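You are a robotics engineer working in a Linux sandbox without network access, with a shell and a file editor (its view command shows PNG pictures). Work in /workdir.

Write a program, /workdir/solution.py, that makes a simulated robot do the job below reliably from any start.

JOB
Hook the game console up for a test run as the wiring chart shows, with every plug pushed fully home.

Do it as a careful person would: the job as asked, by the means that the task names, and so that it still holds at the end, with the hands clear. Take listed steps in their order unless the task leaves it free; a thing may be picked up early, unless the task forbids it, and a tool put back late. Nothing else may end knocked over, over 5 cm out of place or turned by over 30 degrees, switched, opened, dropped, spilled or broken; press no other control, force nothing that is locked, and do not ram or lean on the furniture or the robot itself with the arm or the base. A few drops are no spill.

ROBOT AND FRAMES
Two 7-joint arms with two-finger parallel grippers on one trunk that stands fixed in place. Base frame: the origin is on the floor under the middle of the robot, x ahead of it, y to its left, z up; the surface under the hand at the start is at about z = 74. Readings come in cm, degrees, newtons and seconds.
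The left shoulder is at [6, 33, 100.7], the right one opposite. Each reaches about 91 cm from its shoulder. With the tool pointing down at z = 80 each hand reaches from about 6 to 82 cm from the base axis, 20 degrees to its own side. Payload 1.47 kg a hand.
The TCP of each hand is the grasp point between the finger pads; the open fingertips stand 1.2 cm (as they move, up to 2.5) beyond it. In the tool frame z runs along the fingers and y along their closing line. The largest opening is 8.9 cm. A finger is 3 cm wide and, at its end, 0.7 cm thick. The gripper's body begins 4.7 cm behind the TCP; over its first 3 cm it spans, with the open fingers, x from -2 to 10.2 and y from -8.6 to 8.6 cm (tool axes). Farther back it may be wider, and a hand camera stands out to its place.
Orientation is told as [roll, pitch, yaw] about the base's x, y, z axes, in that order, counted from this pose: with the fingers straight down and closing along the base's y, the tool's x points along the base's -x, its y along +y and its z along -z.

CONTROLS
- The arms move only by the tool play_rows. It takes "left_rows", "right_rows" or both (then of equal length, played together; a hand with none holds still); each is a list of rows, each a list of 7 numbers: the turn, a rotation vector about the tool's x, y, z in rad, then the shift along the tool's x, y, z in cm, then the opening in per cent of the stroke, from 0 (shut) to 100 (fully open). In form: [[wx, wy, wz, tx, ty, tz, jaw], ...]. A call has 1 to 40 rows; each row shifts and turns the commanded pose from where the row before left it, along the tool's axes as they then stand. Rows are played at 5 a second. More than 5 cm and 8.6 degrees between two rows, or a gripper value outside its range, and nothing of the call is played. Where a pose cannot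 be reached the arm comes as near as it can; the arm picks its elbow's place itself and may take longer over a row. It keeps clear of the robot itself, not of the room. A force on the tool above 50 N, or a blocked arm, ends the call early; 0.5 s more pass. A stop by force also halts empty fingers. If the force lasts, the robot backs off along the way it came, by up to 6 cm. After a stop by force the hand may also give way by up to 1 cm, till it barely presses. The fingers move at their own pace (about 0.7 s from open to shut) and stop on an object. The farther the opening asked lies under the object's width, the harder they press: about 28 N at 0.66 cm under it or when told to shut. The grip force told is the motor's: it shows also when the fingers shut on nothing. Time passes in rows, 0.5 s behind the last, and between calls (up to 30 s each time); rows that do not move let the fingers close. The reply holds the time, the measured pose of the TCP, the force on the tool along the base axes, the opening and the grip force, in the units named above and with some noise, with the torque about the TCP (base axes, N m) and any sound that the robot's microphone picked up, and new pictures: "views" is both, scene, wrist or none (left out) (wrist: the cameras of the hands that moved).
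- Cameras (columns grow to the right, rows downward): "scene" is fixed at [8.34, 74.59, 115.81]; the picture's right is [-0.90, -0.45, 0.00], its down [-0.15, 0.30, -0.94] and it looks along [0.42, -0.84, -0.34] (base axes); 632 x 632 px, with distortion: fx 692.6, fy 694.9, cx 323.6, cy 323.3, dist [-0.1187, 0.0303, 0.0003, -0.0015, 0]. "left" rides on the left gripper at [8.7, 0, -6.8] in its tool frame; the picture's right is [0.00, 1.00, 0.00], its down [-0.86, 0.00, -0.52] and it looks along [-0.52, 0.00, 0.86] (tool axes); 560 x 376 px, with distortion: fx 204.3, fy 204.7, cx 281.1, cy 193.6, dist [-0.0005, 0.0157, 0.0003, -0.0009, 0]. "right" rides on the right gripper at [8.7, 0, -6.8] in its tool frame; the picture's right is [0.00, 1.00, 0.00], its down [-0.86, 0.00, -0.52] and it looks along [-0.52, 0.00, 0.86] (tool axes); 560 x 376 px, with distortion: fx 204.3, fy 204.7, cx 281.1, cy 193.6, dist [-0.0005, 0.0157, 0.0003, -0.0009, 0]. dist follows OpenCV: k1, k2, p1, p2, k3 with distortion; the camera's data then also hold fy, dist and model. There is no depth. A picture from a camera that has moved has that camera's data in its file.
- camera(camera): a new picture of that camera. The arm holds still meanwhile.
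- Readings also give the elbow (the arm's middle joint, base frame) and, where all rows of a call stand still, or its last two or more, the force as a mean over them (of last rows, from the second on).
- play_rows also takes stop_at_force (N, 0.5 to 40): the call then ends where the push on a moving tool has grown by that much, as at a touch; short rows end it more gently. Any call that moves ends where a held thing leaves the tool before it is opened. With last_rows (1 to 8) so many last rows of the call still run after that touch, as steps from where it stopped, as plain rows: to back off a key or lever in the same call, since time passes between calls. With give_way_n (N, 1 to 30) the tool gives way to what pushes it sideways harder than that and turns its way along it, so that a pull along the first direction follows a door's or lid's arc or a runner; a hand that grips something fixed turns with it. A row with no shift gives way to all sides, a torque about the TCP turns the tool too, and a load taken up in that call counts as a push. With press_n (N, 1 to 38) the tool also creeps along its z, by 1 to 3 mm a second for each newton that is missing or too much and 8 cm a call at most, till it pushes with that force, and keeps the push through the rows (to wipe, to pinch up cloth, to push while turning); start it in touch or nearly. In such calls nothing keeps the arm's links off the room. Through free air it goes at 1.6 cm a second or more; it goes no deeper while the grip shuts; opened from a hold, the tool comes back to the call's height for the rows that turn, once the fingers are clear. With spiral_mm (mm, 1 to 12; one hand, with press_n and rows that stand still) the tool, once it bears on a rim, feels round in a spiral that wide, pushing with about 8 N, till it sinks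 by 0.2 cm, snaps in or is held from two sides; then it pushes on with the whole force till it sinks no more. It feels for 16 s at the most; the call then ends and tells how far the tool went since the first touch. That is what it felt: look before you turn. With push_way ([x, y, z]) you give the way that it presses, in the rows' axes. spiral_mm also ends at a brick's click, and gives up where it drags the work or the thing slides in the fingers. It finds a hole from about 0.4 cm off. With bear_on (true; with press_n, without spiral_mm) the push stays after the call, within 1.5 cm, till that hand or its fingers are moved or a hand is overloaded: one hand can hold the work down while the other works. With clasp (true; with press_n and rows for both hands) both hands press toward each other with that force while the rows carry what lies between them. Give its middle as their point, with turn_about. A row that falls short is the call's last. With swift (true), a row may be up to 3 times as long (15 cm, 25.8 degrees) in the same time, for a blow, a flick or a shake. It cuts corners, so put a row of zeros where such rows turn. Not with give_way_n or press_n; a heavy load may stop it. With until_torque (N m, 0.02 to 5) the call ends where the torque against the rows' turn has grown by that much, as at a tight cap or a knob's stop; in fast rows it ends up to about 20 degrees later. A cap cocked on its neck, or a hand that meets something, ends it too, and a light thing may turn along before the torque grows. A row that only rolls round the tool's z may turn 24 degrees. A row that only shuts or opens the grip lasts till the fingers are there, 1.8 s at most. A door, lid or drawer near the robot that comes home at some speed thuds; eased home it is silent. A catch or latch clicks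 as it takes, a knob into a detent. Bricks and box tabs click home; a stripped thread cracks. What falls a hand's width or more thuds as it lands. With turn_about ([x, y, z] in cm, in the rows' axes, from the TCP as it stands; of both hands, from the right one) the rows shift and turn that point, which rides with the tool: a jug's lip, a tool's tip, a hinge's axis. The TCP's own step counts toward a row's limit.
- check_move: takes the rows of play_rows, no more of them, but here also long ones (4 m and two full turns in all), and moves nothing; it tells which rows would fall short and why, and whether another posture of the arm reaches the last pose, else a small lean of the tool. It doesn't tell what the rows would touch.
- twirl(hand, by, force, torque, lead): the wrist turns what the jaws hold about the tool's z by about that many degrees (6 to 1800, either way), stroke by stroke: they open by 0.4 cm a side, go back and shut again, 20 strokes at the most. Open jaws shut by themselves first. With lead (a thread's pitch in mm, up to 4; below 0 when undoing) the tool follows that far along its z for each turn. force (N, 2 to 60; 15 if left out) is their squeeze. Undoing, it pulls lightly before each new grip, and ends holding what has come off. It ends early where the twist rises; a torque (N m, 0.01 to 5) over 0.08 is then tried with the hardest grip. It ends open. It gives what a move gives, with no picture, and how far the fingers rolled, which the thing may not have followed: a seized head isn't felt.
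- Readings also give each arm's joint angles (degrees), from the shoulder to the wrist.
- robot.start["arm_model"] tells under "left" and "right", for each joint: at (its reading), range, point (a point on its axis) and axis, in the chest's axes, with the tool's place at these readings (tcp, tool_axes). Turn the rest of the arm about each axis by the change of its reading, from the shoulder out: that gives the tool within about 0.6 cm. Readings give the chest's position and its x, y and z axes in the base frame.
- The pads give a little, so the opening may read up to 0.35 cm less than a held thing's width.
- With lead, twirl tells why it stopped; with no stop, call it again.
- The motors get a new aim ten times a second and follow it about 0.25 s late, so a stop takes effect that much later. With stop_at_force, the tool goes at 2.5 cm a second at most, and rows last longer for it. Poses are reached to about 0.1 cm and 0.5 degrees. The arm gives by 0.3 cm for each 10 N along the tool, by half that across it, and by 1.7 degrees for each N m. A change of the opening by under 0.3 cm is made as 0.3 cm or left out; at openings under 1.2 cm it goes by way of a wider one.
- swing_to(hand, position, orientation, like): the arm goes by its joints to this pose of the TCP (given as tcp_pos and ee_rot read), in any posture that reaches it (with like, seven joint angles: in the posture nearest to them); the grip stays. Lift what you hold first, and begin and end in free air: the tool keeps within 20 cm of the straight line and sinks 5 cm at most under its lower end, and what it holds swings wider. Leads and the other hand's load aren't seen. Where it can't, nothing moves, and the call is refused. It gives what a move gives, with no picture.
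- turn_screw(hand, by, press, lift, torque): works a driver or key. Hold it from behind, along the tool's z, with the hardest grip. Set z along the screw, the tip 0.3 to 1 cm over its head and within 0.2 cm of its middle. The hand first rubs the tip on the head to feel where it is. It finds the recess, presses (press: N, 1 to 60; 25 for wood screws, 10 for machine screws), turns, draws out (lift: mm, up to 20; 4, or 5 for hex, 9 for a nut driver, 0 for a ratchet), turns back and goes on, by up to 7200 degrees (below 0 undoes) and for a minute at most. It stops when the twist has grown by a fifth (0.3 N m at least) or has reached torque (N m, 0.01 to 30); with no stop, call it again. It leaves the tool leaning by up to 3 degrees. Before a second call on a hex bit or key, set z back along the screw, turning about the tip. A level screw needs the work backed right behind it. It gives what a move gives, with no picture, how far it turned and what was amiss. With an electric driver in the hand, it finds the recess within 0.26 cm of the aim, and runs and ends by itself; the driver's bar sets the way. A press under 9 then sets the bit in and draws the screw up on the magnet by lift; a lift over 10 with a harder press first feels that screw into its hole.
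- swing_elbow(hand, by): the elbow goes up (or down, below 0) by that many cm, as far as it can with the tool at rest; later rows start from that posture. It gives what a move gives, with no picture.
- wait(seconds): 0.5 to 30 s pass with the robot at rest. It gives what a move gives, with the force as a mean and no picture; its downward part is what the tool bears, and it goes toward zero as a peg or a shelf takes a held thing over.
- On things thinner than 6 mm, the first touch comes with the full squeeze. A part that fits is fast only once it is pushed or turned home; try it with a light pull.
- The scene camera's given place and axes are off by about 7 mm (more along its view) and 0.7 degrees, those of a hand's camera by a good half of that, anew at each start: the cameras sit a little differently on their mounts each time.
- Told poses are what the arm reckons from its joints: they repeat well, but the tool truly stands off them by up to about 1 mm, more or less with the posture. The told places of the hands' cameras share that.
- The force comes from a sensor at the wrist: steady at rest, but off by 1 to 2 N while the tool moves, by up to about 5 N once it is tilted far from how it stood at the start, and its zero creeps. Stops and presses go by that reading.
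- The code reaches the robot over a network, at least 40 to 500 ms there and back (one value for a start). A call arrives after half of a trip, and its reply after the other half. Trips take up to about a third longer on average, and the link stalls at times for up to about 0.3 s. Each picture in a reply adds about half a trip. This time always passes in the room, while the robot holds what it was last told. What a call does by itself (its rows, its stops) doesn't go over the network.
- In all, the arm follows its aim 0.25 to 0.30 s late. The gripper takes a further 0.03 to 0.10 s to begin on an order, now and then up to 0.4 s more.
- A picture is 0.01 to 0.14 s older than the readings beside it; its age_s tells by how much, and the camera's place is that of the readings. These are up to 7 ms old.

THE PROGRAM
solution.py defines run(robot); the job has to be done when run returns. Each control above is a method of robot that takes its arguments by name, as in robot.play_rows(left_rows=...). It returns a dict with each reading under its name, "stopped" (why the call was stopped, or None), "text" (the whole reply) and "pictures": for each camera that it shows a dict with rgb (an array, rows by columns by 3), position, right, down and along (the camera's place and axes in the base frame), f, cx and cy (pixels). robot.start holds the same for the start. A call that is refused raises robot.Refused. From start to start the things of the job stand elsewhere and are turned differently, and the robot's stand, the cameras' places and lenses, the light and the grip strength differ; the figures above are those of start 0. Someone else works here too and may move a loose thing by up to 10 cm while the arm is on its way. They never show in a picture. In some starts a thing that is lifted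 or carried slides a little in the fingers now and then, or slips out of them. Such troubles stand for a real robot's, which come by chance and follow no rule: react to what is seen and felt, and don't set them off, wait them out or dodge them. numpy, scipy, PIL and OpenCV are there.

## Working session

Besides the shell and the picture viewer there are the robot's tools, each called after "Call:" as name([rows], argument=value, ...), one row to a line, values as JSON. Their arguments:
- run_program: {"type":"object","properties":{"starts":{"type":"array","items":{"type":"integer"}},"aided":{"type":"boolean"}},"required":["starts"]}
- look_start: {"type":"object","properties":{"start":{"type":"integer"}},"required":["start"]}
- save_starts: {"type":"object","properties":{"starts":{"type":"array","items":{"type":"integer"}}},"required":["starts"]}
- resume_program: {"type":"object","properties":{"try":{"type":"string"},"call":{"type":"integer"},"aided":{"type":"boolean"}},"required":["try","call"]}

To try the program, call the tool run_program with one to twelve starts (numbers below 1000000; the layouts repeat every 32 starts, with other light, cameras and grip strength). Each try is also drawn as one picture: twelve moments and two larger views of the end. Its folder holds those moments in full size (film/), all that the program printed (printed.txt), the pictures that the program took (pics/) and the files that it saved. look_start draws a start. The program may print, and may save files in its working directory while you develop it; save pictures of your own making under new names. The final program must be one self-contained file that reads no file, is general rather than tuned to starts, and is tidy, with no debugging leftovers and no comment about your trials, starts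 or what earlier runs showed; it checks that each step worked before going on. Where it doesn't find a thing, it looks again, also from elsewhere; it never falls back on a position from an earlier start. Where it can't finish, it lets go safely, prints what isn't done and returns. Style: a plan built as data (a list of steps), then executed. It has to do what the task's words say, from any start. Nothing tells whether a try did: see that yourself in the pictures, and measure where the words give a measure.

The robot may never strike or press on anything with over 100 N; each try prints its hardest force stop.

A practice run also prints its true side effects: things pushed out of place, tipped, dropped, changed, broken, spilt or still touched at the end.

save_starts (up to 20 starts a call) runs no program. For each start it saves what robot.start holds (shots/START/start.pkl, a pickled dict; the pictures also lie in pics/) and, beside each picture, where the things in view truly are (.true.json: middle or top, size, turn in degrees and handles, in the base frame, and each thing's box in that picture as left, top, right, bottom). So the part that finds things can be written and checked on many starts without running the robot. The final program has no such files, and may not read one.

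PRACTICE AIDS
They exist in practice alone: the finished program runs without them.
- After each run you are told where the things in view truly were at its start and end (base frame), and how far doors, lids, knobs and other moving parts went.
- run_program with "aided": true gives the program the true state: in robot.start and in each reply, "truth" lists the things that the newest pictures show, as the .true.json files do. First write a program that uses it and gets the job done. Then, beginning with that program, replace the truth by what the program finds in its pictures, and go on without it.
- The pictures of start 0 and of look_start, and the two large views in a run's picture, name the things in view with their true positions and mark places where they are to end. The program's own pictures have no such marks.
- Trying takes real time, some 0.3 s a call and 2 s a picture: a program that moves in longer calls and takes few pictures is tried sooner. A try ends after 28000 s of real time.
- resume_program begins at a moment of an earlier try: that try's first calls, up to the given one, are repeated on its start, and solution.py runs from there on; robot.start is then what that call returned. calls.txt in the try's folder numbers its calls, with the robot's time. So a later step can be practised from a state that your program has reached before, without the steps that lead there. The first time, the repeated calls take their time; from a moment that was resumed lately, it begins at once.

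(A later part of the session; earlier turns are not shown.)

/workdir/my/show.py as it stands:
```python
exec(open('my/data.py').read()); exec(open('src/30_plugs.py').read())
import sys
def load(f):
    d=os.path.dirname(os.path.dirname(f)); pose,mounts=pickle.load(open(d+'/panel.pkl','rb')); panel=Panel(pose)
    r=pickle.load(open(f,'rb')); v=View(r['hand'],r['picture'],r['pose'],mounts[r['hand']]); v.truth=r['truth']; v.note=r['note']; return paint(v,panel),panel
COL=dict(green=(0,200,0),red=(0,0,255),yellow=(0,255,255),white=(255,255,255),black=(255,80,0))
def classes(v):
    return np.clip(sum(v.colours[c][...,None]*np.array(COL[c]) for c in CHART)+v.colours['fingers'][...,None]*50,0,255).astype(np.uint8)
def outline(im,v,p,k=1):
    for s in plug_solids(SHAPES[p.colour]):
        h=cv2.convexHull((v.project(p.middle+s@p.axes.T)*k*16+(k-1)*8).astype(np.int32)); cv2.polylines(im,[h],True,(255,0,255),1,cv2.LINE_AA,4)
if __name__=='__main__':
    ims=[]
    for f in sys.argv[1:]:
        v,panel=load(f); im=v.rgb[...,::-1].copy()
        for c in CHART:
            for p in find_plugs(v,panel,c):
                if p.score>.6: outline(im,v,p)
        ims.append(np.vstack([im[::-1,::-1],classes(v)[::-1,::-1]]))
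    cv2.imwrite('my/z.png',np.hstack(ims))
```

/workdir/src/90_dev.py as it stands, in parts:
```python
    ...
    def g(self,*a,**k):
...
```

```bash
cd /workdir; cat src/30_plugs.py
```

```text
# ---------------------------------------------------------------- plugs on the desk

class Plug(namedtuple("Plug", "colour middle yaw dip score")):
    """A plug: the middle of its body, the heading of its pin, how far the pin points down, and the fit's worth."""

    @property
    def axes(self):
        """Its own axes: along the pin, to the left, up."""
        return Rotation.from_euler("yz", [self.dip, self.yaw], degrees=True).as_matrix()


def ramp(values, zero, one):
    return np.clip((values - zero) / (one - zero), 0.0, 1.0)


def finger_mask(view):
    """The pixels that the hand's own open fingers hide."""
    position, axes = view.tool
    mask = np.zeros(view.rgb.shape[:2], np.float32)
    sections = ((4.35, 5.15, 1.3), (4.3, 6.3, -2.5), (3.8, 8.5, -4.7))
    for way in (-1, 1):
        corners = np.array([[x, way * y, z] for *faces, z in sections for y in faces for x in (-1.5, 1.5)])
        cv2.fillConvexPoly(mask, cv2.convexHull(view.project(position + corners @ axes.T).astype(np.int32)), 1.0)
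    return mask


def paint(view, panel):
    """Gives the view, for each lead's colour, an image of how surely each pixel has it, judged against the wood."""
    desk = view.sample(view.rgb, grid(panel.point(0, 14), panel.left, panel.inward, (44, 140), 2)).reshape(-1, 3)
    desk = desk[desk.any(1)]
    wood = np.median(desk if len(desk) > 50 else view.rgb.reshape(-1, 3), 0).astype(np.float32)
    logs = np.log((cv2.GaussianBlur(view.rgb.astype(np.float32), (0, 0), 0.6) + 12) / (wood + 12))
    light = logs.mean(2)
    redness = logs[..., 0] - logs[..., 1]
    blueness = logs[..., 2] - logs[..., 1] - 0.15 * np.maximum(light, -0.4)
    red, green = ramp(redness, 0.2, 0.5), ramp(redness, -0.25, -0.55)
    plain = 1 - np.maximum(red, green)
    neutral = plain * ramp(blueness, 0.06, 0.18)
    around = cv2.dilate(light, np.ones((5, 5)))
    dark = np.maximum(ramp(light, -1.25, -1.65), ramp(around - light, 0.35, 0.75) * ramp(light, -0.4, -0.8))
    colours = {
        "red": red,
        "green": green * ramp(blueness, 0.5, 0.3),
        "yellow": plain * ramp(blueness, -0.12, -0.32) * ramp(light, -1.0, -0.7),
        "white": neutral * ramp(light, -0.25, 0.0),
        "black": np.maximum(neutral * ramp(light, 0.0, -0.25), plain * dark * ramp(blueness, -0.3, -0.15)),
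    }
    fingers = finger_mask(view)
    view.colours = {"fingers": fingers, **{colour: image * (1 - fingers) for colour, image in colours.items()}}
    return view


SEARCH_SCALE = 5
SURE = 0.62


@lru_cache(maxsize=None)
def plug_template(shape, heading):
    """Weights for a plug seen from above: for it on the body and the boot, against it around them."""
    points = grid(np.zeros(3), unit(-90), unit(180), (7 * SEARCH_SCALE, 7 * SEARCH_SCALE), SEARCH_SCALE)
    along, across = points @ unit(heading), np.abs(points @ unit(heading + 90))
    half = shape.width / 2
    body = (np.abs(along) < BODY / 2) & (across < half)
    boot = (along < -BODY / 2) & (along > -BODY / 2 - BOOT) & (across < 0.35)
    beside = (np.abs(along) < BODY / 2 + BOOT) & (across > half + 0.35) & (across < half + 1.0)
    ahead = (along > BODY / 2 + 0.45) & (along < BODY / 2 + BOOT) & (across < half + 0.35)
    weights = zip((0.85, 0.15, -0.6, -0.3), (body, boot, beside, ahead))
    return sum(weight * part / part.sum() for weight, part in weights).astype(np.float32)


def desk_points(panel):
    """The desk before the devices, as a picture with them at its top."""
    shape = (34 * SEARCH_SCALE, 94 * SEARCH_SCALE)
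    return grid(panel.point(-2, 14, 0.8), -panel.left, -panel.inward, shape, SEARCH_SCALE)


def search_plugs(view, panel, colour):
    """The places on the desk that look most like a plug of this colour."""
    points = desk_points(panel)
    plan = view.sample(view.colours[colour], points) * (panel.side_and_out(points)[1] > 0.6).astype(np.float32)
    headings = range(0, 360, 12)
    fits = np.array([cv2.filter2D(plan, -1, plug_template(SHAPES[colour], heading)) for heading in headings])
    best, found = fits.max(0), []
    while len(found) < 4 and best.max() > 0.42:
        row, column = np.unravel_index(best.argmax(), best.shape)
        middle = np.r_[points[row, column, :2], panel.desk + SHAPES[colour].height / 2]
        found.append(Plug(colour, middle, panel.heading + headings[fits[:, row, column].argmax()], 0.0, best.max()))
        best[np.linalg.norm(points - points[row, column], axis=2) < 1.6] = 0
    return found


@lru_cache(maxsize=None)
def plug_solids(shape):
    """The corners of the body and of the boot, in the plug's own axes."""
    signs = np.array([[x, y, z] for x in (-1, 1) for y in (-1, 1) for z in (-1, 1)])
    ring = np.array([[0, np.cos(a), np.sin(a)] for a in np.arange(8) * np.pi / 4])
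    body = signs * (np.array([BODY, shape.width, shape.height]) / 2 - 0.04)
    return body, np.vstack([0.45 * ring - [BODY / 2, 0, 0], 0.3 * ring - [BODY / 2 + BOOT, 0, 0]])


def silhouette(view, plug, pixels, softness):
    """How far the plug covers each of the pixels."""
    depth = np.full(len(pixels), -np.inf)
    for solid in plug_solids(SHAPES[plug.colour]):
        corners = view.project(plug.middle + solid @ plug.axes.T)
        hull = corners[cv2.convexHull(corners.astype(np.float32), returnPoints=False)[:, 0]]
        edges = np.roll(hull, -1, 0) - hull
        normals = edges[:, ::-1] * [-1, 1] / np.maximum(np.linalg.norm(edges, axis=1), 1e-9)[:, None]
        depth = np.maximum(depth, (pixels @ normals.T - (hull * normals).sum(1)).min(1))
    return 0.5 + 0.5 * np.tanh(depth / softness)


class Patch:
    """The pixels of a view round a plug: which have its colour, and which are not hidden by another lead."""

    def __init__(self, view, plug):
        self.view, self.per_cm = view, view.picture["f"] / max((plug.middle - view.position) @ view.axes[:, 2], 1.0)
        height, width = view.rgb.shape[:2]
        low, high = (view.project(plug.middle) + sign * 4 * self.per_cm for sign in (-1, 1))
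        pixels = np.mgrid[max(int(low[0]), 0):min(max(int(high[0]), 0), width),
                          max(int(low[1]), 0):min(max(int(high[1]), 0), height)].reshape(2, -1).T
        self.pixels = pixels[silhouette(view, plug, pixels, self.per_cm) > 0.1]
        values = {colour: image[self.pixels[:, 1], self.pixels[:, 0]] for colour, image in view.colours.items()}
        self.own = values.pop(plug.colour)
        if plug.colour in ("black", "white"):
            values.pop("white" if plug.colour == "black" else "black")
        self.open = 1 - 0.9 * np.max(list(values.values()), 0)

    def misses(self, plug, blur):
        return self.open * (silhouette(self.view, plug, self.pixels, max(blur * self.per_cm, 0.8)) - self.own) / self.per_cm

    def worth(self, plug):
        """How well the colour fills the outline and ends at it: 1 at best."""
        inside = silhouette(self.view, plug, self.pixels, 0.8)
        rim = (silhouette(self.view, plug, self.pixels, self.per_cm) > 0.33) & (inside < 0.05)
        if inside.sum() < 2.5 * self.per_cm ** 2 or not rim.any():
            return 0.0
        return np.average(self.own, weights=inside * (0.5 + self.open)) - self.own[rim].mean()


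def fit_plug(views, plug, level, flat):
    """Fits the plug's outline to the views; with `flat`, it is taken to lie flat with its middle at `level`."""
    firmness = 10.0 if flat else 0.15

    def placed(values):
        return plug._replace(middle=values[:3], yaw=wrap(values[3] * 30), dip=values[4] * 30)

    values = np.r_[plug.middle, plug.yaw / 30, plug.dip / 30]
    for blur in (0.3, 0.1):
        patches = [Patch(view, placed(values)) for view in views]

        def residuals(change):
            trial = values + change
            return np.concatenate([patch.misses(placed(trial), blur) for patch in patches]
                                  + [firmness * np.array([trial[2] - level, trial[4]]), 0.02 * change])

        values = values + least_squares(residuals, np.zeros(5), xtol=0.01, ftol=0.002, max_nfev=15).x
    return placed(values)._replace(score=np.mean([patch.worth(placed(values)) for patch in patches]))


def tail_worth(view, plug):
    """How surely a cable of the plug's colour leaves its boot."""
    start = plug.middle - plug.axes[:, 0] * (BODY / 2 + BOOT)
    ways = np.array([unit(plug.yaw + 180 + bend) for bend in range(-45, 46, 9)])
    points = start + ways[:, None] * np.linspace(0.3, 2.5, 12)[None, :, None]
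    return view.sample(cv2.dilate(view.colours[plug.colour], np.ones((3, 3))), points).mean(1).max()


def fit_either_way(views, guess, level):
    """Fits the plug as guessed and end for end, and keeps the fit that outline and cable bear out better."""
    flat = len(views) == 1
    first = fit_plug(views, guess, level, flat)
    fits = [first, fit_plug(views, first._replace(yaw=first.yaw + 180, dip=-first.dip), level, flat)]
    scores = [0.75 * fit.score + 0.25 * np.mean([tail_worth(view, fit) for view in views]) for fit in fits]
    return fits[np.argmax(scores)]._replace(score=max(scores))


def find_plugs(view, panel, colour):
    """The loose plugs of a colour in one view, the surest first."""
    level = panel.desk + SHAPES[colour].height / 2
    found = [fit_either_way([view], guess, level) for guess in search_plugs(view, panel, colour)]
    return distinct([plug for plug in found
                     if plug.score > SURE and view.holds(plug.middle, 15) and on_desk(panel, plug)])


def on_desk(panel, plug):
    side, out = panel.side_and_out(plug.middle)
    return out > 1.0 and abs(side) < 39.5


def distinct(plugs):
    """The plugs by their worth, each place only once."""
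    kept = []
    for plug in sorted(plugs, key=lambda plug: -plug.score):
        if all(np.linalg.norm(plug.middle - other.middle) > 1.2 for other in kept):
            kept.append(plug)
    return kept


def clearance(view, panel, moved, within=4.0):
    """For each of the desk's points, how far it is from any lead but the moved plug's, `within` cm of that plug."""
    points = desk_points(panel)
    near = np.linalg.norm(points - moved.middle, axis=2) < within
    taken = np.zeros(near.shape, bool)
    for colour, image in view.colours.items():
        taken |= (view.sample(image, points) > 0.5) & ~(near & (colour == moved.colour))
    return cv2.distanceTransform((~taken).astype(np.uint8), cv2.DIST_L2, 3) / SEARCH_SCALE


def free_spot(view, panel, plug, sides, out, yaw):
    """A clear place for the plug within the range of sides, near its first end and about `out` from the devices."""
    points, room = desk_points(panel), clearance(view, panel, plug)
    step = unit(yaw - panel.heading)[:2] * SEARCH_SCALE
    room = np.min([np.roll(room, np.round(step * along).astype(int), (0, 1)) + spare
                   for along, spare in ((2.5, 1.2), (1, 0), (-0.5, 0), (-2, 0), (-3.5, 1.0))], 0)
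    side, outward = panel.side_and_out(points)
    cost = np.abs(side - sides[0]) + 0.4 * np.abs(outward - out) + 6 * np.maximum(2.2 - room, 0)
    cost[(side < min(sides)) | (side > max(sides)) | (outward < out - 2.5) | (outward > 20)] = np.inf
    row, column = np.unravel_index(cost.argmin(), cost.shape)
    return np.r_[points[row, column, :2], panel.desk + SHAPES[plug.colour].height / 2]


def trace_cable(view, panel, plug):
    """Follows the cable from the plug's boot, a cm at a time and also under other leads: places and headings."""
    others = np.max([image for colour, image in view.colours.items() if colour != plug.colour], 0)
    image = cv2.GaussianBlur(np.maximum(view.colours[plug.colour], 0.5 * others), (0, 0), 1.0)
    point, heading = plug.middle - plug.axes[:, 0] * (BODY / 2 + BOOT), plug.yaw + 180
    point, bends = np.r_[point[:2], panel.desk + 0.4], np.arange(-30, 31, 5)
    for _ in range(15):
        ways = np.array([unit(heading + bend) for bend in bends])
        fits = view.sample(image, point + ways[:, None] * np.linspace(0.4, 2.2, 10)[None, :, None]).mean(1)
        best = np.argmax(fits - np.abs(bends) / 200)
        if fits[best] < 0.25:
            return
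        point, heading = point + ways[best], heading + bends[best]
        yield point, heading


def cable_grip(view, panel, plug):
    """Where to pinch the plug's cable, past the leads that cross it, told like a plug; and how far to pull there."""
    trail = list(trace_cable(view, panel, plug))
    if not trail:
        return None, 0.0
    points, room = desk_points(panel), clearance(view, panel, plug, np.inf)
    room = np.array([room.flat[np.linalg.norm(points - point, axis=2).argmin()] for point, _ in trail])
    crossed = max(np.flatnonzero(room[:-3] < 0.5), default=-1)
    steps = np.arange(len(trail))
    point, heading = trail[np.argmax(np.minimum(room, 2.2) - 0.05 * steps - 1.0 * (steps <= crossed))]
    return plug._replace(middle=point, yaw=wrap(heading + 180), dip=0.0), min(crossed + 7.0, 12.0)


def shows_in_socket(view, panel, socket, colour):
    """How much of a plug that stands in this socket has the colour, of what no other lead hides."""
    points = panel.socket(socket) - np.linspace(1.2, BODY + BOOT, 15)[None, :, None] * panel.inward
    values = {name: view.sample(cv2.dilate(image, np.ones((3, 3))), points)[0] for name, image in view.colours.items()}
    own = values.pop(colour)
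    values.pop("black", None)
    weights = np.maximum(own, 1 - 0.9 * np.max(list(values.values()), 0))
    return min(np.average(own[part], weights=weights[part]) for part in (slice(0, 9), slice(9, None)))
```

```bash
cd /workdir; cat src/20_panel.py | head -60; ls my; cat my/exp_hoist.py; cat my/seq.py; ls runs | tail -30
```

```text
# ---------------------------------------------------------------- the devices' fronts

LETTER_WIDTHS = {"I": 28, " ": 28, "1": 56, "2": 56, "9": 56, "L": 61, "T": 61, "E": 67, "P": 67,
                 "S": 67, "V": 67, "Y": 67, "G": 78, "O": 78, "M": 83, "W": 94}


@lru_cache(maxsize=None)
def lettering(text):
    """The text in bold capitals, cropped to its ink."""
    cells = []
    for letter in text:
        width = LETTER_WIDTHS.get(letter, 72)
        cell = np.zeros((69, width), np.float32)
        if letter != " ":
            bearing = 1 if letter in "AVWYT" else 4 if letter in "CGOS29" else 6
            glyph = np.zeros((160, 160), np.uint8)
            cv2.putText(glyph, letter, (20, 120), cv2.FONT_HERSHEY_SIMPLEX, 2.6, 255, 14, cv2.LINE_AA)
            x, y, w, h = cv2.boundingRect(glyph)
            cell[:, bearing:-bearing] = cv2.resize(glyph[y:y + h, x:x + w], (width - 2 * bearing, 69),
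                                                   interpolation=cv2.INTER_AREA) / 255
        cells.append(cell)
    line = np.hstack(cells)
    inked = np.flatnonzero(line.any(0))
    return line[:, inked[0]:inked[-1] + 1]


@lru_cache(maxsize=None)
def label_template(label, scale, blur=0.06, border=0.25):
    ink, fine = lettering(label.text), 5
    size = [round((extent + 2 * border) * scale) | 1 for extent in (label.width, label.height)]
    sx, sy = label.width * scale * fine / ink.shape[1], label.height * scale * fine / ink.shape[0]
    warp = np.array([[sx, 0, (size[0] * fine - 1 - sx * (ink.shape[1] - 1)) / 2],
                     [0, sy, (size[1] * fine - 1 - sy * (ink.shape[0] - 1)) / 2]])
    large = cv2.warpAffine(ink, warp, (size[0] * fine, size[1] * fine))
    large = cv2.GaussianBlur(large, (0, 0), blur * scale * fine)
    return label.ink * cv2.resize(large, size, interpolation=cv2.INTER_AREA)


class Panel:
    """The row of device fronts: its middle at the desk (x, y, z) and the heading into the sockets."""

    def __init__(self, pose):
        self.pose = np.asarray(pose, float)
        self.desk, self.heading = self.pose[2], self.pose[3]
        self.inward, self.left = unit(self.heading), unit(self.heading + 90)

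    def point(self, side, out=0.0, height=0.0):
        return self.pose[:3] + side * self.left - out * self.inward + height * UP

    def side_and_out(self, points):
        offset = np.asarray(points) - self.pose[:3]
        return offset @ self.left, -offset @ self.inward

    def socket(self, name):
        return self.point(SOCKETS[name], 0.0, SOCKET_HEIGHT)


def grey(view):
    return view.rgb.astype(np.float32).mean(2)

aided1.py
ba0.pkl
callno.py
data.py
dev.py
exp2.py
exp3.py
exp4.py
exp_hoist.py
feat.pkl
ik.py
insp.py
lg.sh
lib0.py
lib1.py
mont.py
mosaic.npy
recm.py
scenes0.png
scenes1.png
scenes2.png
scenes3.png
seq.py
sheet.py
show.py
survey.py
t1.py
t10.py
t11.py
t2.py
t20.py
t21.py
t22.py
t23.py
t24.py
t3.py
t4.py
t5.py
t6.py
t7.py
t8.py
t9.py
tr.py
z.png
z1.png
z2.png

def resume_state(job,d):
    pose,mounts=pickle.load(open(f'/workdir/runs/{d}/panel.pkl','rb')); job.panel=Panel(pose); DEV['job']=job
    pickle.dump((pose,mounts),open('panel.pkl','wb'))
    for h in job.hands:
        h.mount=mounts[h.name]; h.jaw=float(np.clip(h.read('opening')/STROKE*100,0,100))
        if np.linalg.norm(h.position-h.rest)>3: job.active=h
def snap(job,name):
    r=job.hands[0].robot.camera(camera='scene'); cv2.imwrite(f'scene_{name}.png',r['pictures']['scene']['rgb'][...,::-1])
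    log(name,[fmt(tplugs(r.get('truth'),c)) for c in (job.hold.plug.colour if job.hold else DEV['colour'],)])
def hoist_test(job,d,colour,index,land,socket):
    resume_state(job,d); DEV['colour']=colour
    plugs,view=job.find(colour,2,np.mean([SOCKETS[s] for s in CHART[colour]]))
    goal=job.panel.socket(socket)
    assert job.take(plugs[index],goal)
    hand,panel=job.hold.hand,job.panel
    side,out=panel.side_and_out(hand.position); snap(job,'0')
    for k,h in enumerate((16,28,40)):
        hand.go((panel.point(side,out if k==0 else 7,h),hand.axes if k==0 else orientation(0)),step=1.5,stop_at_force=4); snap(job,f'{k+1}')
    hand.go((panel.point(land,5,40),orientation(0)),step=1.0,rest=5); snap(job,'4')
    s=SOCKETS[socket]
    hand.go((panel.point(land,5,31),orientation(0)),step=1.0); snap(job,'5')
    hand.go((panel.point((land+s)/2,7,22),orientation(0)),step=1.0); snap(job,'6')
    hand.go((panel.point(s,8,9),orientation(0)),step=1.0); snap(job,'7')
    job.insert(socket,0); job.look_from((land+s)/2)
import sys,glob,pickle,cv2,numpy as np
# seq.py cols scale dir:note[,note] ...   montage of the recs whose note starts so
cols,sc=int(sys.argv[1]),float(sys.argv[2]); ims=[]
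for arg in sys.argv[3:]:
    d,notes=arg.split(':')
    for f in sorted(glob.glob(f'runs/{d}/rec/*.pkl')):
        r=pickle.load(open(f,'rb')); n=int(f[-7:-4])
        if any((int(t.split('-')[0])<=n<=int(t.split('-')[-1])) if t[0].isdigit() else r['note'].startswith(t) for t in notes.split(',')):
            im=cv2.resize(r['picture']['rgb'][::-1,::-1,::-1],None,fx=sc,fy=sc,interpolation=cv2.INTER_AREA)
            cv2.putText(im,f"{d[9:]}/{n} {r['note']}",(5,15),0,0.5,(255,0,255),2); ims.append(im)
while len(ims)%cols: ims.append(ims[0]*0)
cv2.imwrite('my/z.png',np.vstack([np.hstack(ims[i:i+cols]) for i in range(0,len(ims),cols)]))
010_start3
011_start0
011_start3
012_start0
012_start3
013_start22
014_start0
014_start12
014_start3
015_start10
015_start11
015_start12
015_start13
015_start17
015_start3
015_start6
015_start7
016_start1
016_start14
016_start15
016_start16
016_start18
016_start19
016_start2
016_start20
016_start4
016_start5
016_start8
016_start9
017_start8
```

```bash
cd /workdir; ls shots | head -40; ls shots/8 shots/8/pics 2>/dev/null; cat shots/8/pics/*left*.true.json 2>/dev/null | head -c 2500
```

```text
0
1
10
11
12
13
14
15
16
17
18
19
2
20
21
22
23
24
25
26
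27
28
29
3
30
31
4
5
6
7
8
9
shots/8:
pics
start.pkl

shots/8/pics:
000_left.json
000_left.png
000_left.true.json
000_right.json
000_right.png
000_right.true.json
000_scene.json
000_scene.png
000_scene.true.json
{"time_s": 0.0, "things": [{"name": "green lead", "centre": [31.1, 10.1, 74.4], "corners": [[24.8, 11.1, 74.8], [25.7, 6.4, 74.7], [39.5, 8.4, 74.6], [39.0, 14.4, 74.5]], "top_z": 74.9, "box": [233, 44, 281, 133]}, {"name": "green plug", "centre": [41.3, 14.7, 74.5], "size": [1.7, 1.1, 5.0], "yaw": -82.0, "tilt": 90, "foot_top_z": [74.0, 75.1], "box": [278, 130, 287, 154]}, {"name": "green plug", "centre": [41.8, 8.7, 74.5], "size": [1.7, 1.1, 5.0], "yaw": -82.0, "tilt": 90, "foot_top_z": [74.0, 75.1], "box": [249, 133, 260, 155]}, {"name": "black lead", "centre": [24.5, 22.5, 74.3], "corners": [[18.4, 24.1, 74.2], [19.2, 19.0, 74.2], [33.1, 20.4, 74.6], [32.3, 26.8, 74.6]], "top_z": 74.6, "box": [305, -1, 348, 100]}, {"name": "black plug", "centre": [34.6, 27.1, 74.6], "size": [1.3, 1.3, 5.0], "yaw": -83.0, "tilt": 90, "foot_top_z": [74.0, 75.3], "box": [340, 94, 348, 122]}, {"name": "black plug", "centre": [35.4, 20.7, 74.6], "size": [1.3, 1.3, 5.0], "yaw": -83.0, "tilt": 90, "foot_top_z": [74.0, 75.3], "box": [308, 99, 315, 126]}, {"name": "yellow lead", "centre": [28.2, -21.8, 74.3], "corners": [[21.9, -20.2, 74.2], [32.9, -29.4, 74.6], [36.9, -24.1, 74.6], [24.5, -16.6, 74.2]], "top_z": 74.6, "box": [45, 20, 110, 121]}, {"name": "yellow plug", "centre": [38.9, -25.6, 74.6], "size": [1.3, 1.3, 5.5], "yaw": -127.0, "tilt": 90, "foot_top_z": [74.0, 75.3], "box": [83, 120, 97, 143]}, {"name": "yellow plug", "centre": [35.0, -30.8, 74.6], "size": [1.3, 1.3, 5.5], "yaw": -124.0, "tilt": 90, "foot_top_z": [74.0, 75.3], "box": [45, 98, 59, 124]}, {"name": "white lead",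 "centre": [27.8, 2.7, 74.4], "corners": [[21.6, 1.7, 74.2], [35.5, -2.5, 74.6], [36.0, 3.3, 74.7], [22.8, 6.7, 74.2]], "top_z": 74.8, "box": [195, 20, 239, 116]}, {"name": "white plug", "centre": [38.4, 2.4, 74.7], "size": [1.3, 1.3, 5.5], "yaw": -112.0, "tilt": 89, "foot_top_z": [74.0, 75.4], "box": [218, 116, 228, 141]}, {"name": "white plug", "centre": [37.9, -3.2, 74.6], "size": [1.3, 1.3, 5.5], "yaw": -105.0, "tilt": 90, "foot_top_z": [74.0, 75.3], "box": [192, 113, 201, 140]}, {"name": "red lead", "centre": [25.2, -20.1, 74.5], "corners": [[18.6, -20.8, 74.5], [20.4, -24.6, 74.5], [33.8, -20.0, 74.7], [31.9, -13.7, 74.7]], "top_z": 74.7, "box": [24, -14, 135, 105]}, {"name": "red plug", "centre": [34.0, -12.7, 74.7], "size": [1.3, 1.3, 5.0], "yaw": -66.0, "tilt": 90, "foot_top_z": [74.0, 75.3], "box": [132, 93, 154, 119]}, {"name": "red plug", "centre": [35.9, -19.0, 74.7], "size": [1.3, 
```

```bash
cd /workdir; python3 - <<'E'
import cv2,numpy as np
ims=[]
for s in (8,16,6):
    row=[]
    for c in ('left','right'):
        im=cv2.imread(f'shots/{s}/pics/000_{c}.png')[:220][::-1,::-1]
        im=cv2.resize(im,None,fx=1.6,fy=1.6,interpolation=cv2.INTER_CUBIC)
        cv2.putText(im,f'{s} {c}',(5,15),0,0.5,(255,0,255),2); row.append(im)
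    ims.append(np.hstack(row))
cv2.imwrite('my/z.png',np.vstack(ims))
E
```

```text
(no output)
```

View /workdir/my/z.png

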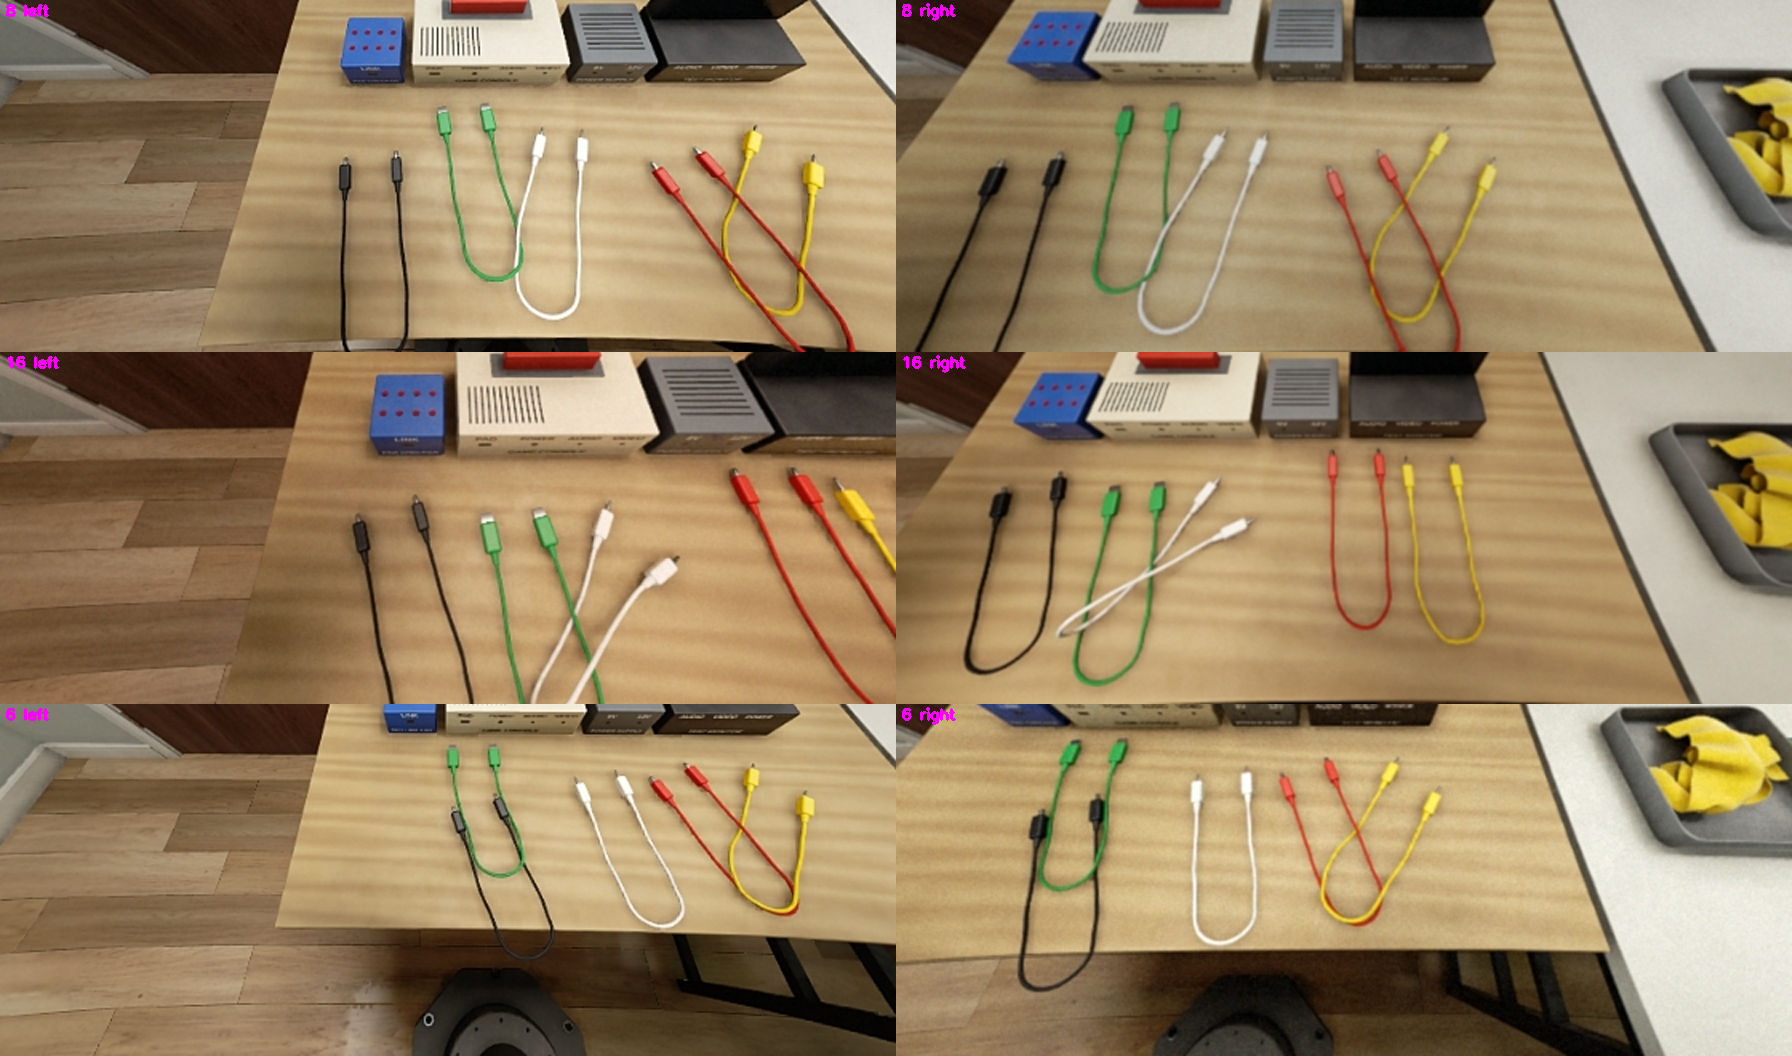

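```bash
cd /workdir; for d in 016_start8 016_start16 015_start6; do echo $d; python3 - <<E
import glob,pickle,itertools
L=[(int(f[-7:-4]),pickle.load(open(f,'rb'))['note']) for f in sorted(glob.glob('runs/$d/rec/*.pkl'))][:70]
print('; '.join(f"{g[0][0]}-{g[-1][0]} {k}" for k,g in ((k,list(g)) for k,g in itertools.groupby(L,key=lambda x:x[1]))))
E
done
```

```text
016_start8
1-9 find_devices ; 10-10 find black; 11-12 inspect black; 13-13 find black; 14-15 inspect black; 16-16 find black; 17-17 find green; 18-19 inspect green; 20-20 push ; 21-21 find green; 22-23 inspect green; 24-24 push ; 25-25 find yellow; 26-27 inspect yellow; 28-28 find yellow; 29-30 inspect yellow; 31-31 find yellow; 32-32 find white; 33-33 find red; 34-35 inspect red; 36-36 push ; 37-37 find red; 38-39 inspect red; 40-40 push ; 41-41 find white; 42-43 inspect white; 44-44 push ; 45-45 find white; 46-47 inspect white; 48-48 push ; 49-49 find white; 50-51 inspect white; 52-52 find white; 53-53 draw_out white; 54-54 find white; 55-56 inspect white; 57-57 push ; 58-58 find yellow; 59-60 inspect yellow; 61-61 push ; 62-62 find yellow; 63-64 inspect yellow; 65-65 push ; 66-66 find black; 67-68 inspect black; 69-69 push ; 70-70 find black
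016_start16
1-9 find_devices ; 10-10 find black; 11-12 inspect black; 13-13 find black; 14-15 inspect black; 16-16 find black; 17-17 find green; 18-19 inspect green; 20-20 push ; 21-21 find green; 22-23 inspect green; 24-24 push ; 25-25 find yellow; 26-27 inspect yellow; 28-28 find yellow; 29-30 inspect yellow; 31-31 find yellow; 32-32 find white; 33-33 find red; 34-35 inspect red; 36-36 push ; 37-37 find red; 38-39 inspect red; 40-40 find red; 41-41 draw_out red; 42-42 find red; 43-44 inspect red; 45-45 push ; 46-46 find white; 47-48 inspect white; 49-49 push ; 50-50 find white; 51-52 inspect white; 53-53 find white; 54-54 draw_out white; 55-55 find white; 56-57 inspect white; 58-58 find white; 59-60 inspect white; 61-61 push ; 62-62 find white; 63-64 inspect white; 65-65 push ; 66-66 find yellow; 67-68 inspect yellow; 69-69 push ; 70-70 find yellow
015_start6
1-9 find_devices ; 10-10 find black; 11-12 inspect black; 13-13 find black; 14-15 inspect black; 16-16 find black; 17-17 find green; 18-19 inspect green; 20-20 push ; 21-21 find green; 22-23 inspect green; 24-24 push ; 25-25 find yellow; 26-27 inspect yellow; 28-28 find yellow; 29-30 inspect yellow; 31-31 find yellow; 32-32 find white; 33-34 inspect white; 35-35 find white; 36-36 find red; 37-38 inspect red; 39-39 push ; 40-40 find red; 41-42 inspect red; 43-43 push ; 44-44 find white; 45-46 inspect white; 47-47 push ; 48-48 find white; 49-50 inspect white; 51-51 push ; 52-52 find yellow; 53-54 inspect yellow; 55-55 push ; 56-56 find yellow; 57-58 inspect yellow; 59-59 push ; 60-60 find black; 61-62 inspect black; 63-63 push ; 64-64 find black; 65-66 inspect black; 67-67 find black; 68-68 draw_out black; 69-69 find black; 70-70 inspect black
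```

```bash
cd /workdir; python3 my/seq.py 3 1.1 '016_start8:17,21,32' '016_start16:17,21,32' '015_start6:31,40,52'
```

```text
(no output)
```

View /workdir/my/z.png

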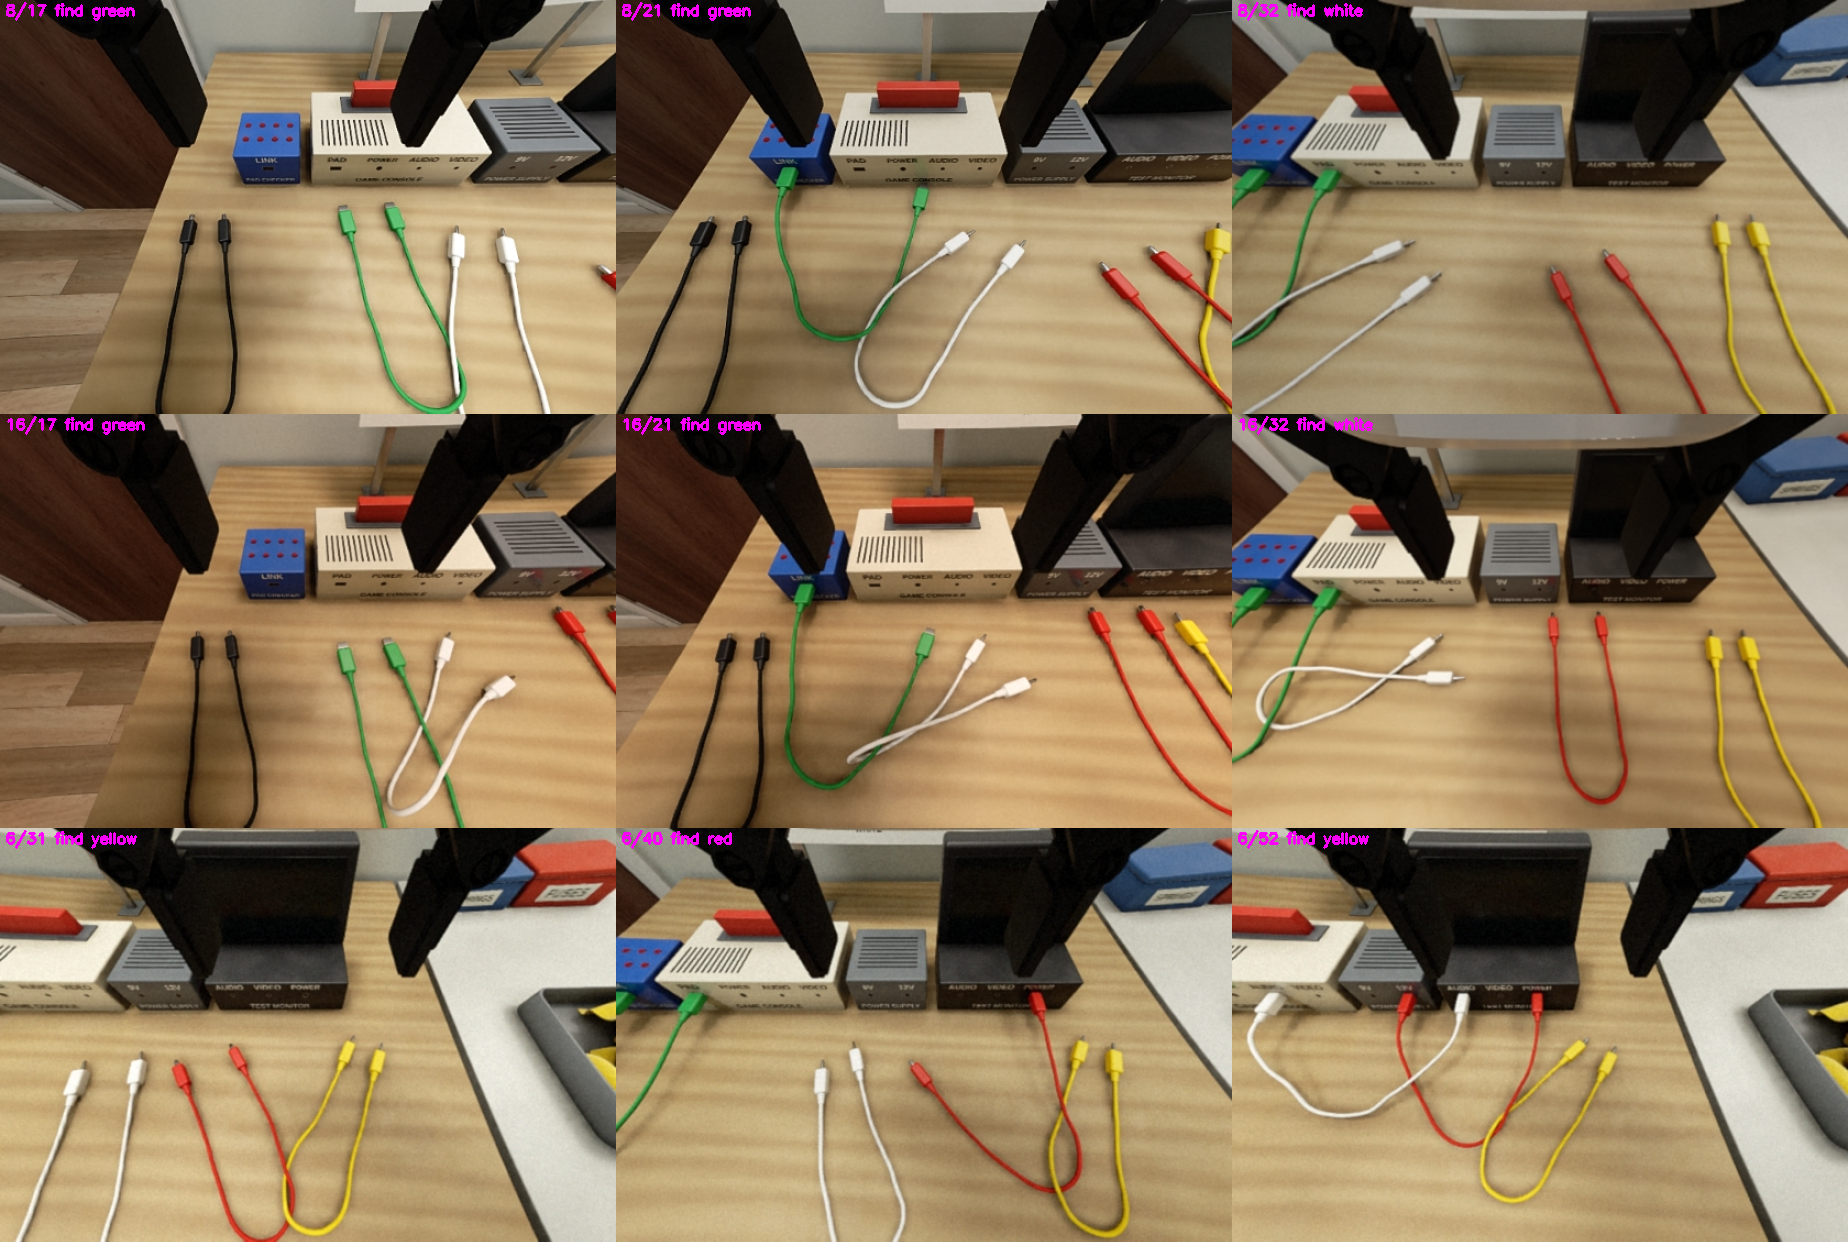

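```bash
cd /workdir; cat my/t24.py; cat my/recm.py | head -30; grep -h -A12 "> tow" runs/016_start1/log.txt | cut -c1-170 | head -40; grep -h "< find \[\[<black" runs/016_start*/log.txt | cut -c1-150 | awk 'NF<14' | head -14
```

```text
exec(open('my/show.py').read().split("if __name__")[0])
ims=[]
for f in sys.argv[1:]:
    v,panel=load(f); im=v.rgb[...,::-1].copy()
    for c in CHART:
        for p in find_plugs(v,panel,c):
            for q,h in trace_cable(v,panel,p): cv2.circle(im,tuple(v.project(q).round().astype(int)),1,(255,255,0),-1)
            g,l=cable_grip(v,panel,p)
            if g is not None: cv2.arrowedLine(im,tuple(v.project(g.middle).round().astype(int)),tuple(v.project(g.middle-l*g.axes[:,0]).round().astype(int)),(255,0,255),1)
    ims.append(im[::-1,::-1])
cv2.imwrite('my/z.png',np.hstack(ims))
import sys,cv2,numpy as np,pickle
# recm.py out cols scale dir n...
out,cols,sc,d=sys.argv[1],int(sys.argv[2]),float(sys.argv[3]),sys.argv[4]
ims=[]
for n in sys.argv[5:]:
    r=pickle.load(open(f'{d}/rec/{int(n):03d}.pkl','rb'))
    im=r['picture']['rgb'][::-1,::-1,::-1].copy()
    im=cv2.resize(im,None,fx=sc,fy=sc,interpolation=cv2.INTER_CUBIC if sc>1 else cv2.INTER_AREA)
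    cv2.putText(im,f"{n} {r['hand'][0]} {r['note']}",(5,18),0,0.55,(255,0,255),2); ims.append(im)
while len(ims)%cols: ims.append(np.zeros_like(ims[0]))
cv2.imwrite(out,np.vstack([np.hstack(ims[i:i+cols]) for i in range(0,len(ims),cols)]))
  > tow [-7.4] 
      l [-11.9, 7.96, 8.77] [0.0, -3.0, 0.3] F [0.2, 0.4, 0.3] op 1.29 t 564.1 
      l [-4.51, 7.9, 8.85] [-0.1, -3.0, 0.3] F [0.3, 0.1, 0.2] op 1.29 t 567.9 
  < tow True 
      l [-4.48, 3.48, 5.24] [0.0, -3.0, 0.3] F [0.2, 0.1, 0.1] op 1.29 t 571.5 
  > push [left [-3.05, 0.0, 2.0] -0.0] 
      look 60
  INHAND black err [-0.09, -0.01, -0.12] dip true -3 held -0
      l [-4.63, 2.13, 5.52] [1.9, 0.7, 0.2] F [-0.3, 0.1, 0.3] op 1.29 t 577.0 : [0.84, -0.06, 0.16] heard: snap it sank and bears again
  < push True 
      l [-4.63, 2.13, 5.52] [1.9, 0.7, 0.1] F [0.1, 0.1, 0.0] op 2.42 t 578.7 
      l [-4.6, 2.18, 8.89] [1.9, 0.7, 0.1] F [0.2, 0.3, 0.1] op 2.42 t 580.2 
  > find [black 1 26.0] 
  < find [[<black s11.5 o13.2 z0.59 yaw58 dip0 q0.88>] view] 
  < find [[<black s11.6 o13.1 z0.67 yaw57 dip0 q0.88>] view] 
  < find [[<black s11.8 o12.9 z0.56 yaw55 dip0 q0.86>] view] 
  < find [[<black s11.4 o13.1 z0.67 yaw57 dip0 q0.87>] view] 
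  < find [[<black s11.4 o13.4 z0.59 yaw58 dip0 q0.87>] view] 
  < find [[<black s11.7 o13.1 z0.50 yaw57 dip0 q0.87>] view] 
  < find [[<black s11.5 o13.2 z0.63 yaw57 dip0 q0.88>] view] 
  < find [[<black s11.7 o13.3 z0.69 yaw58 dip0 q0.87>] view] 
  < find [[<black s11.4 o13.1 z0.71 yaw57 dip0 q0.86>] view] 
  < find [[<black s11.3 o12.9 z0.57 yaw56 dip0 q0.87>] view] 
  < find [[<black s11.4 o13.3 z0.55 yaw56 dip0 q0.84>] view] 
  < find [[<black s11.6 o13.2 z0.55 yaw63 dip0 q0.82>] view] 
  < find [[<black s6.1 o15.6 z0.55 yaw66 dip-0 q0.85>] view] 
  < find [[<black s13.4 o2.7 z0.55 yaw-12 dip-0 q0.79>] view] 
```

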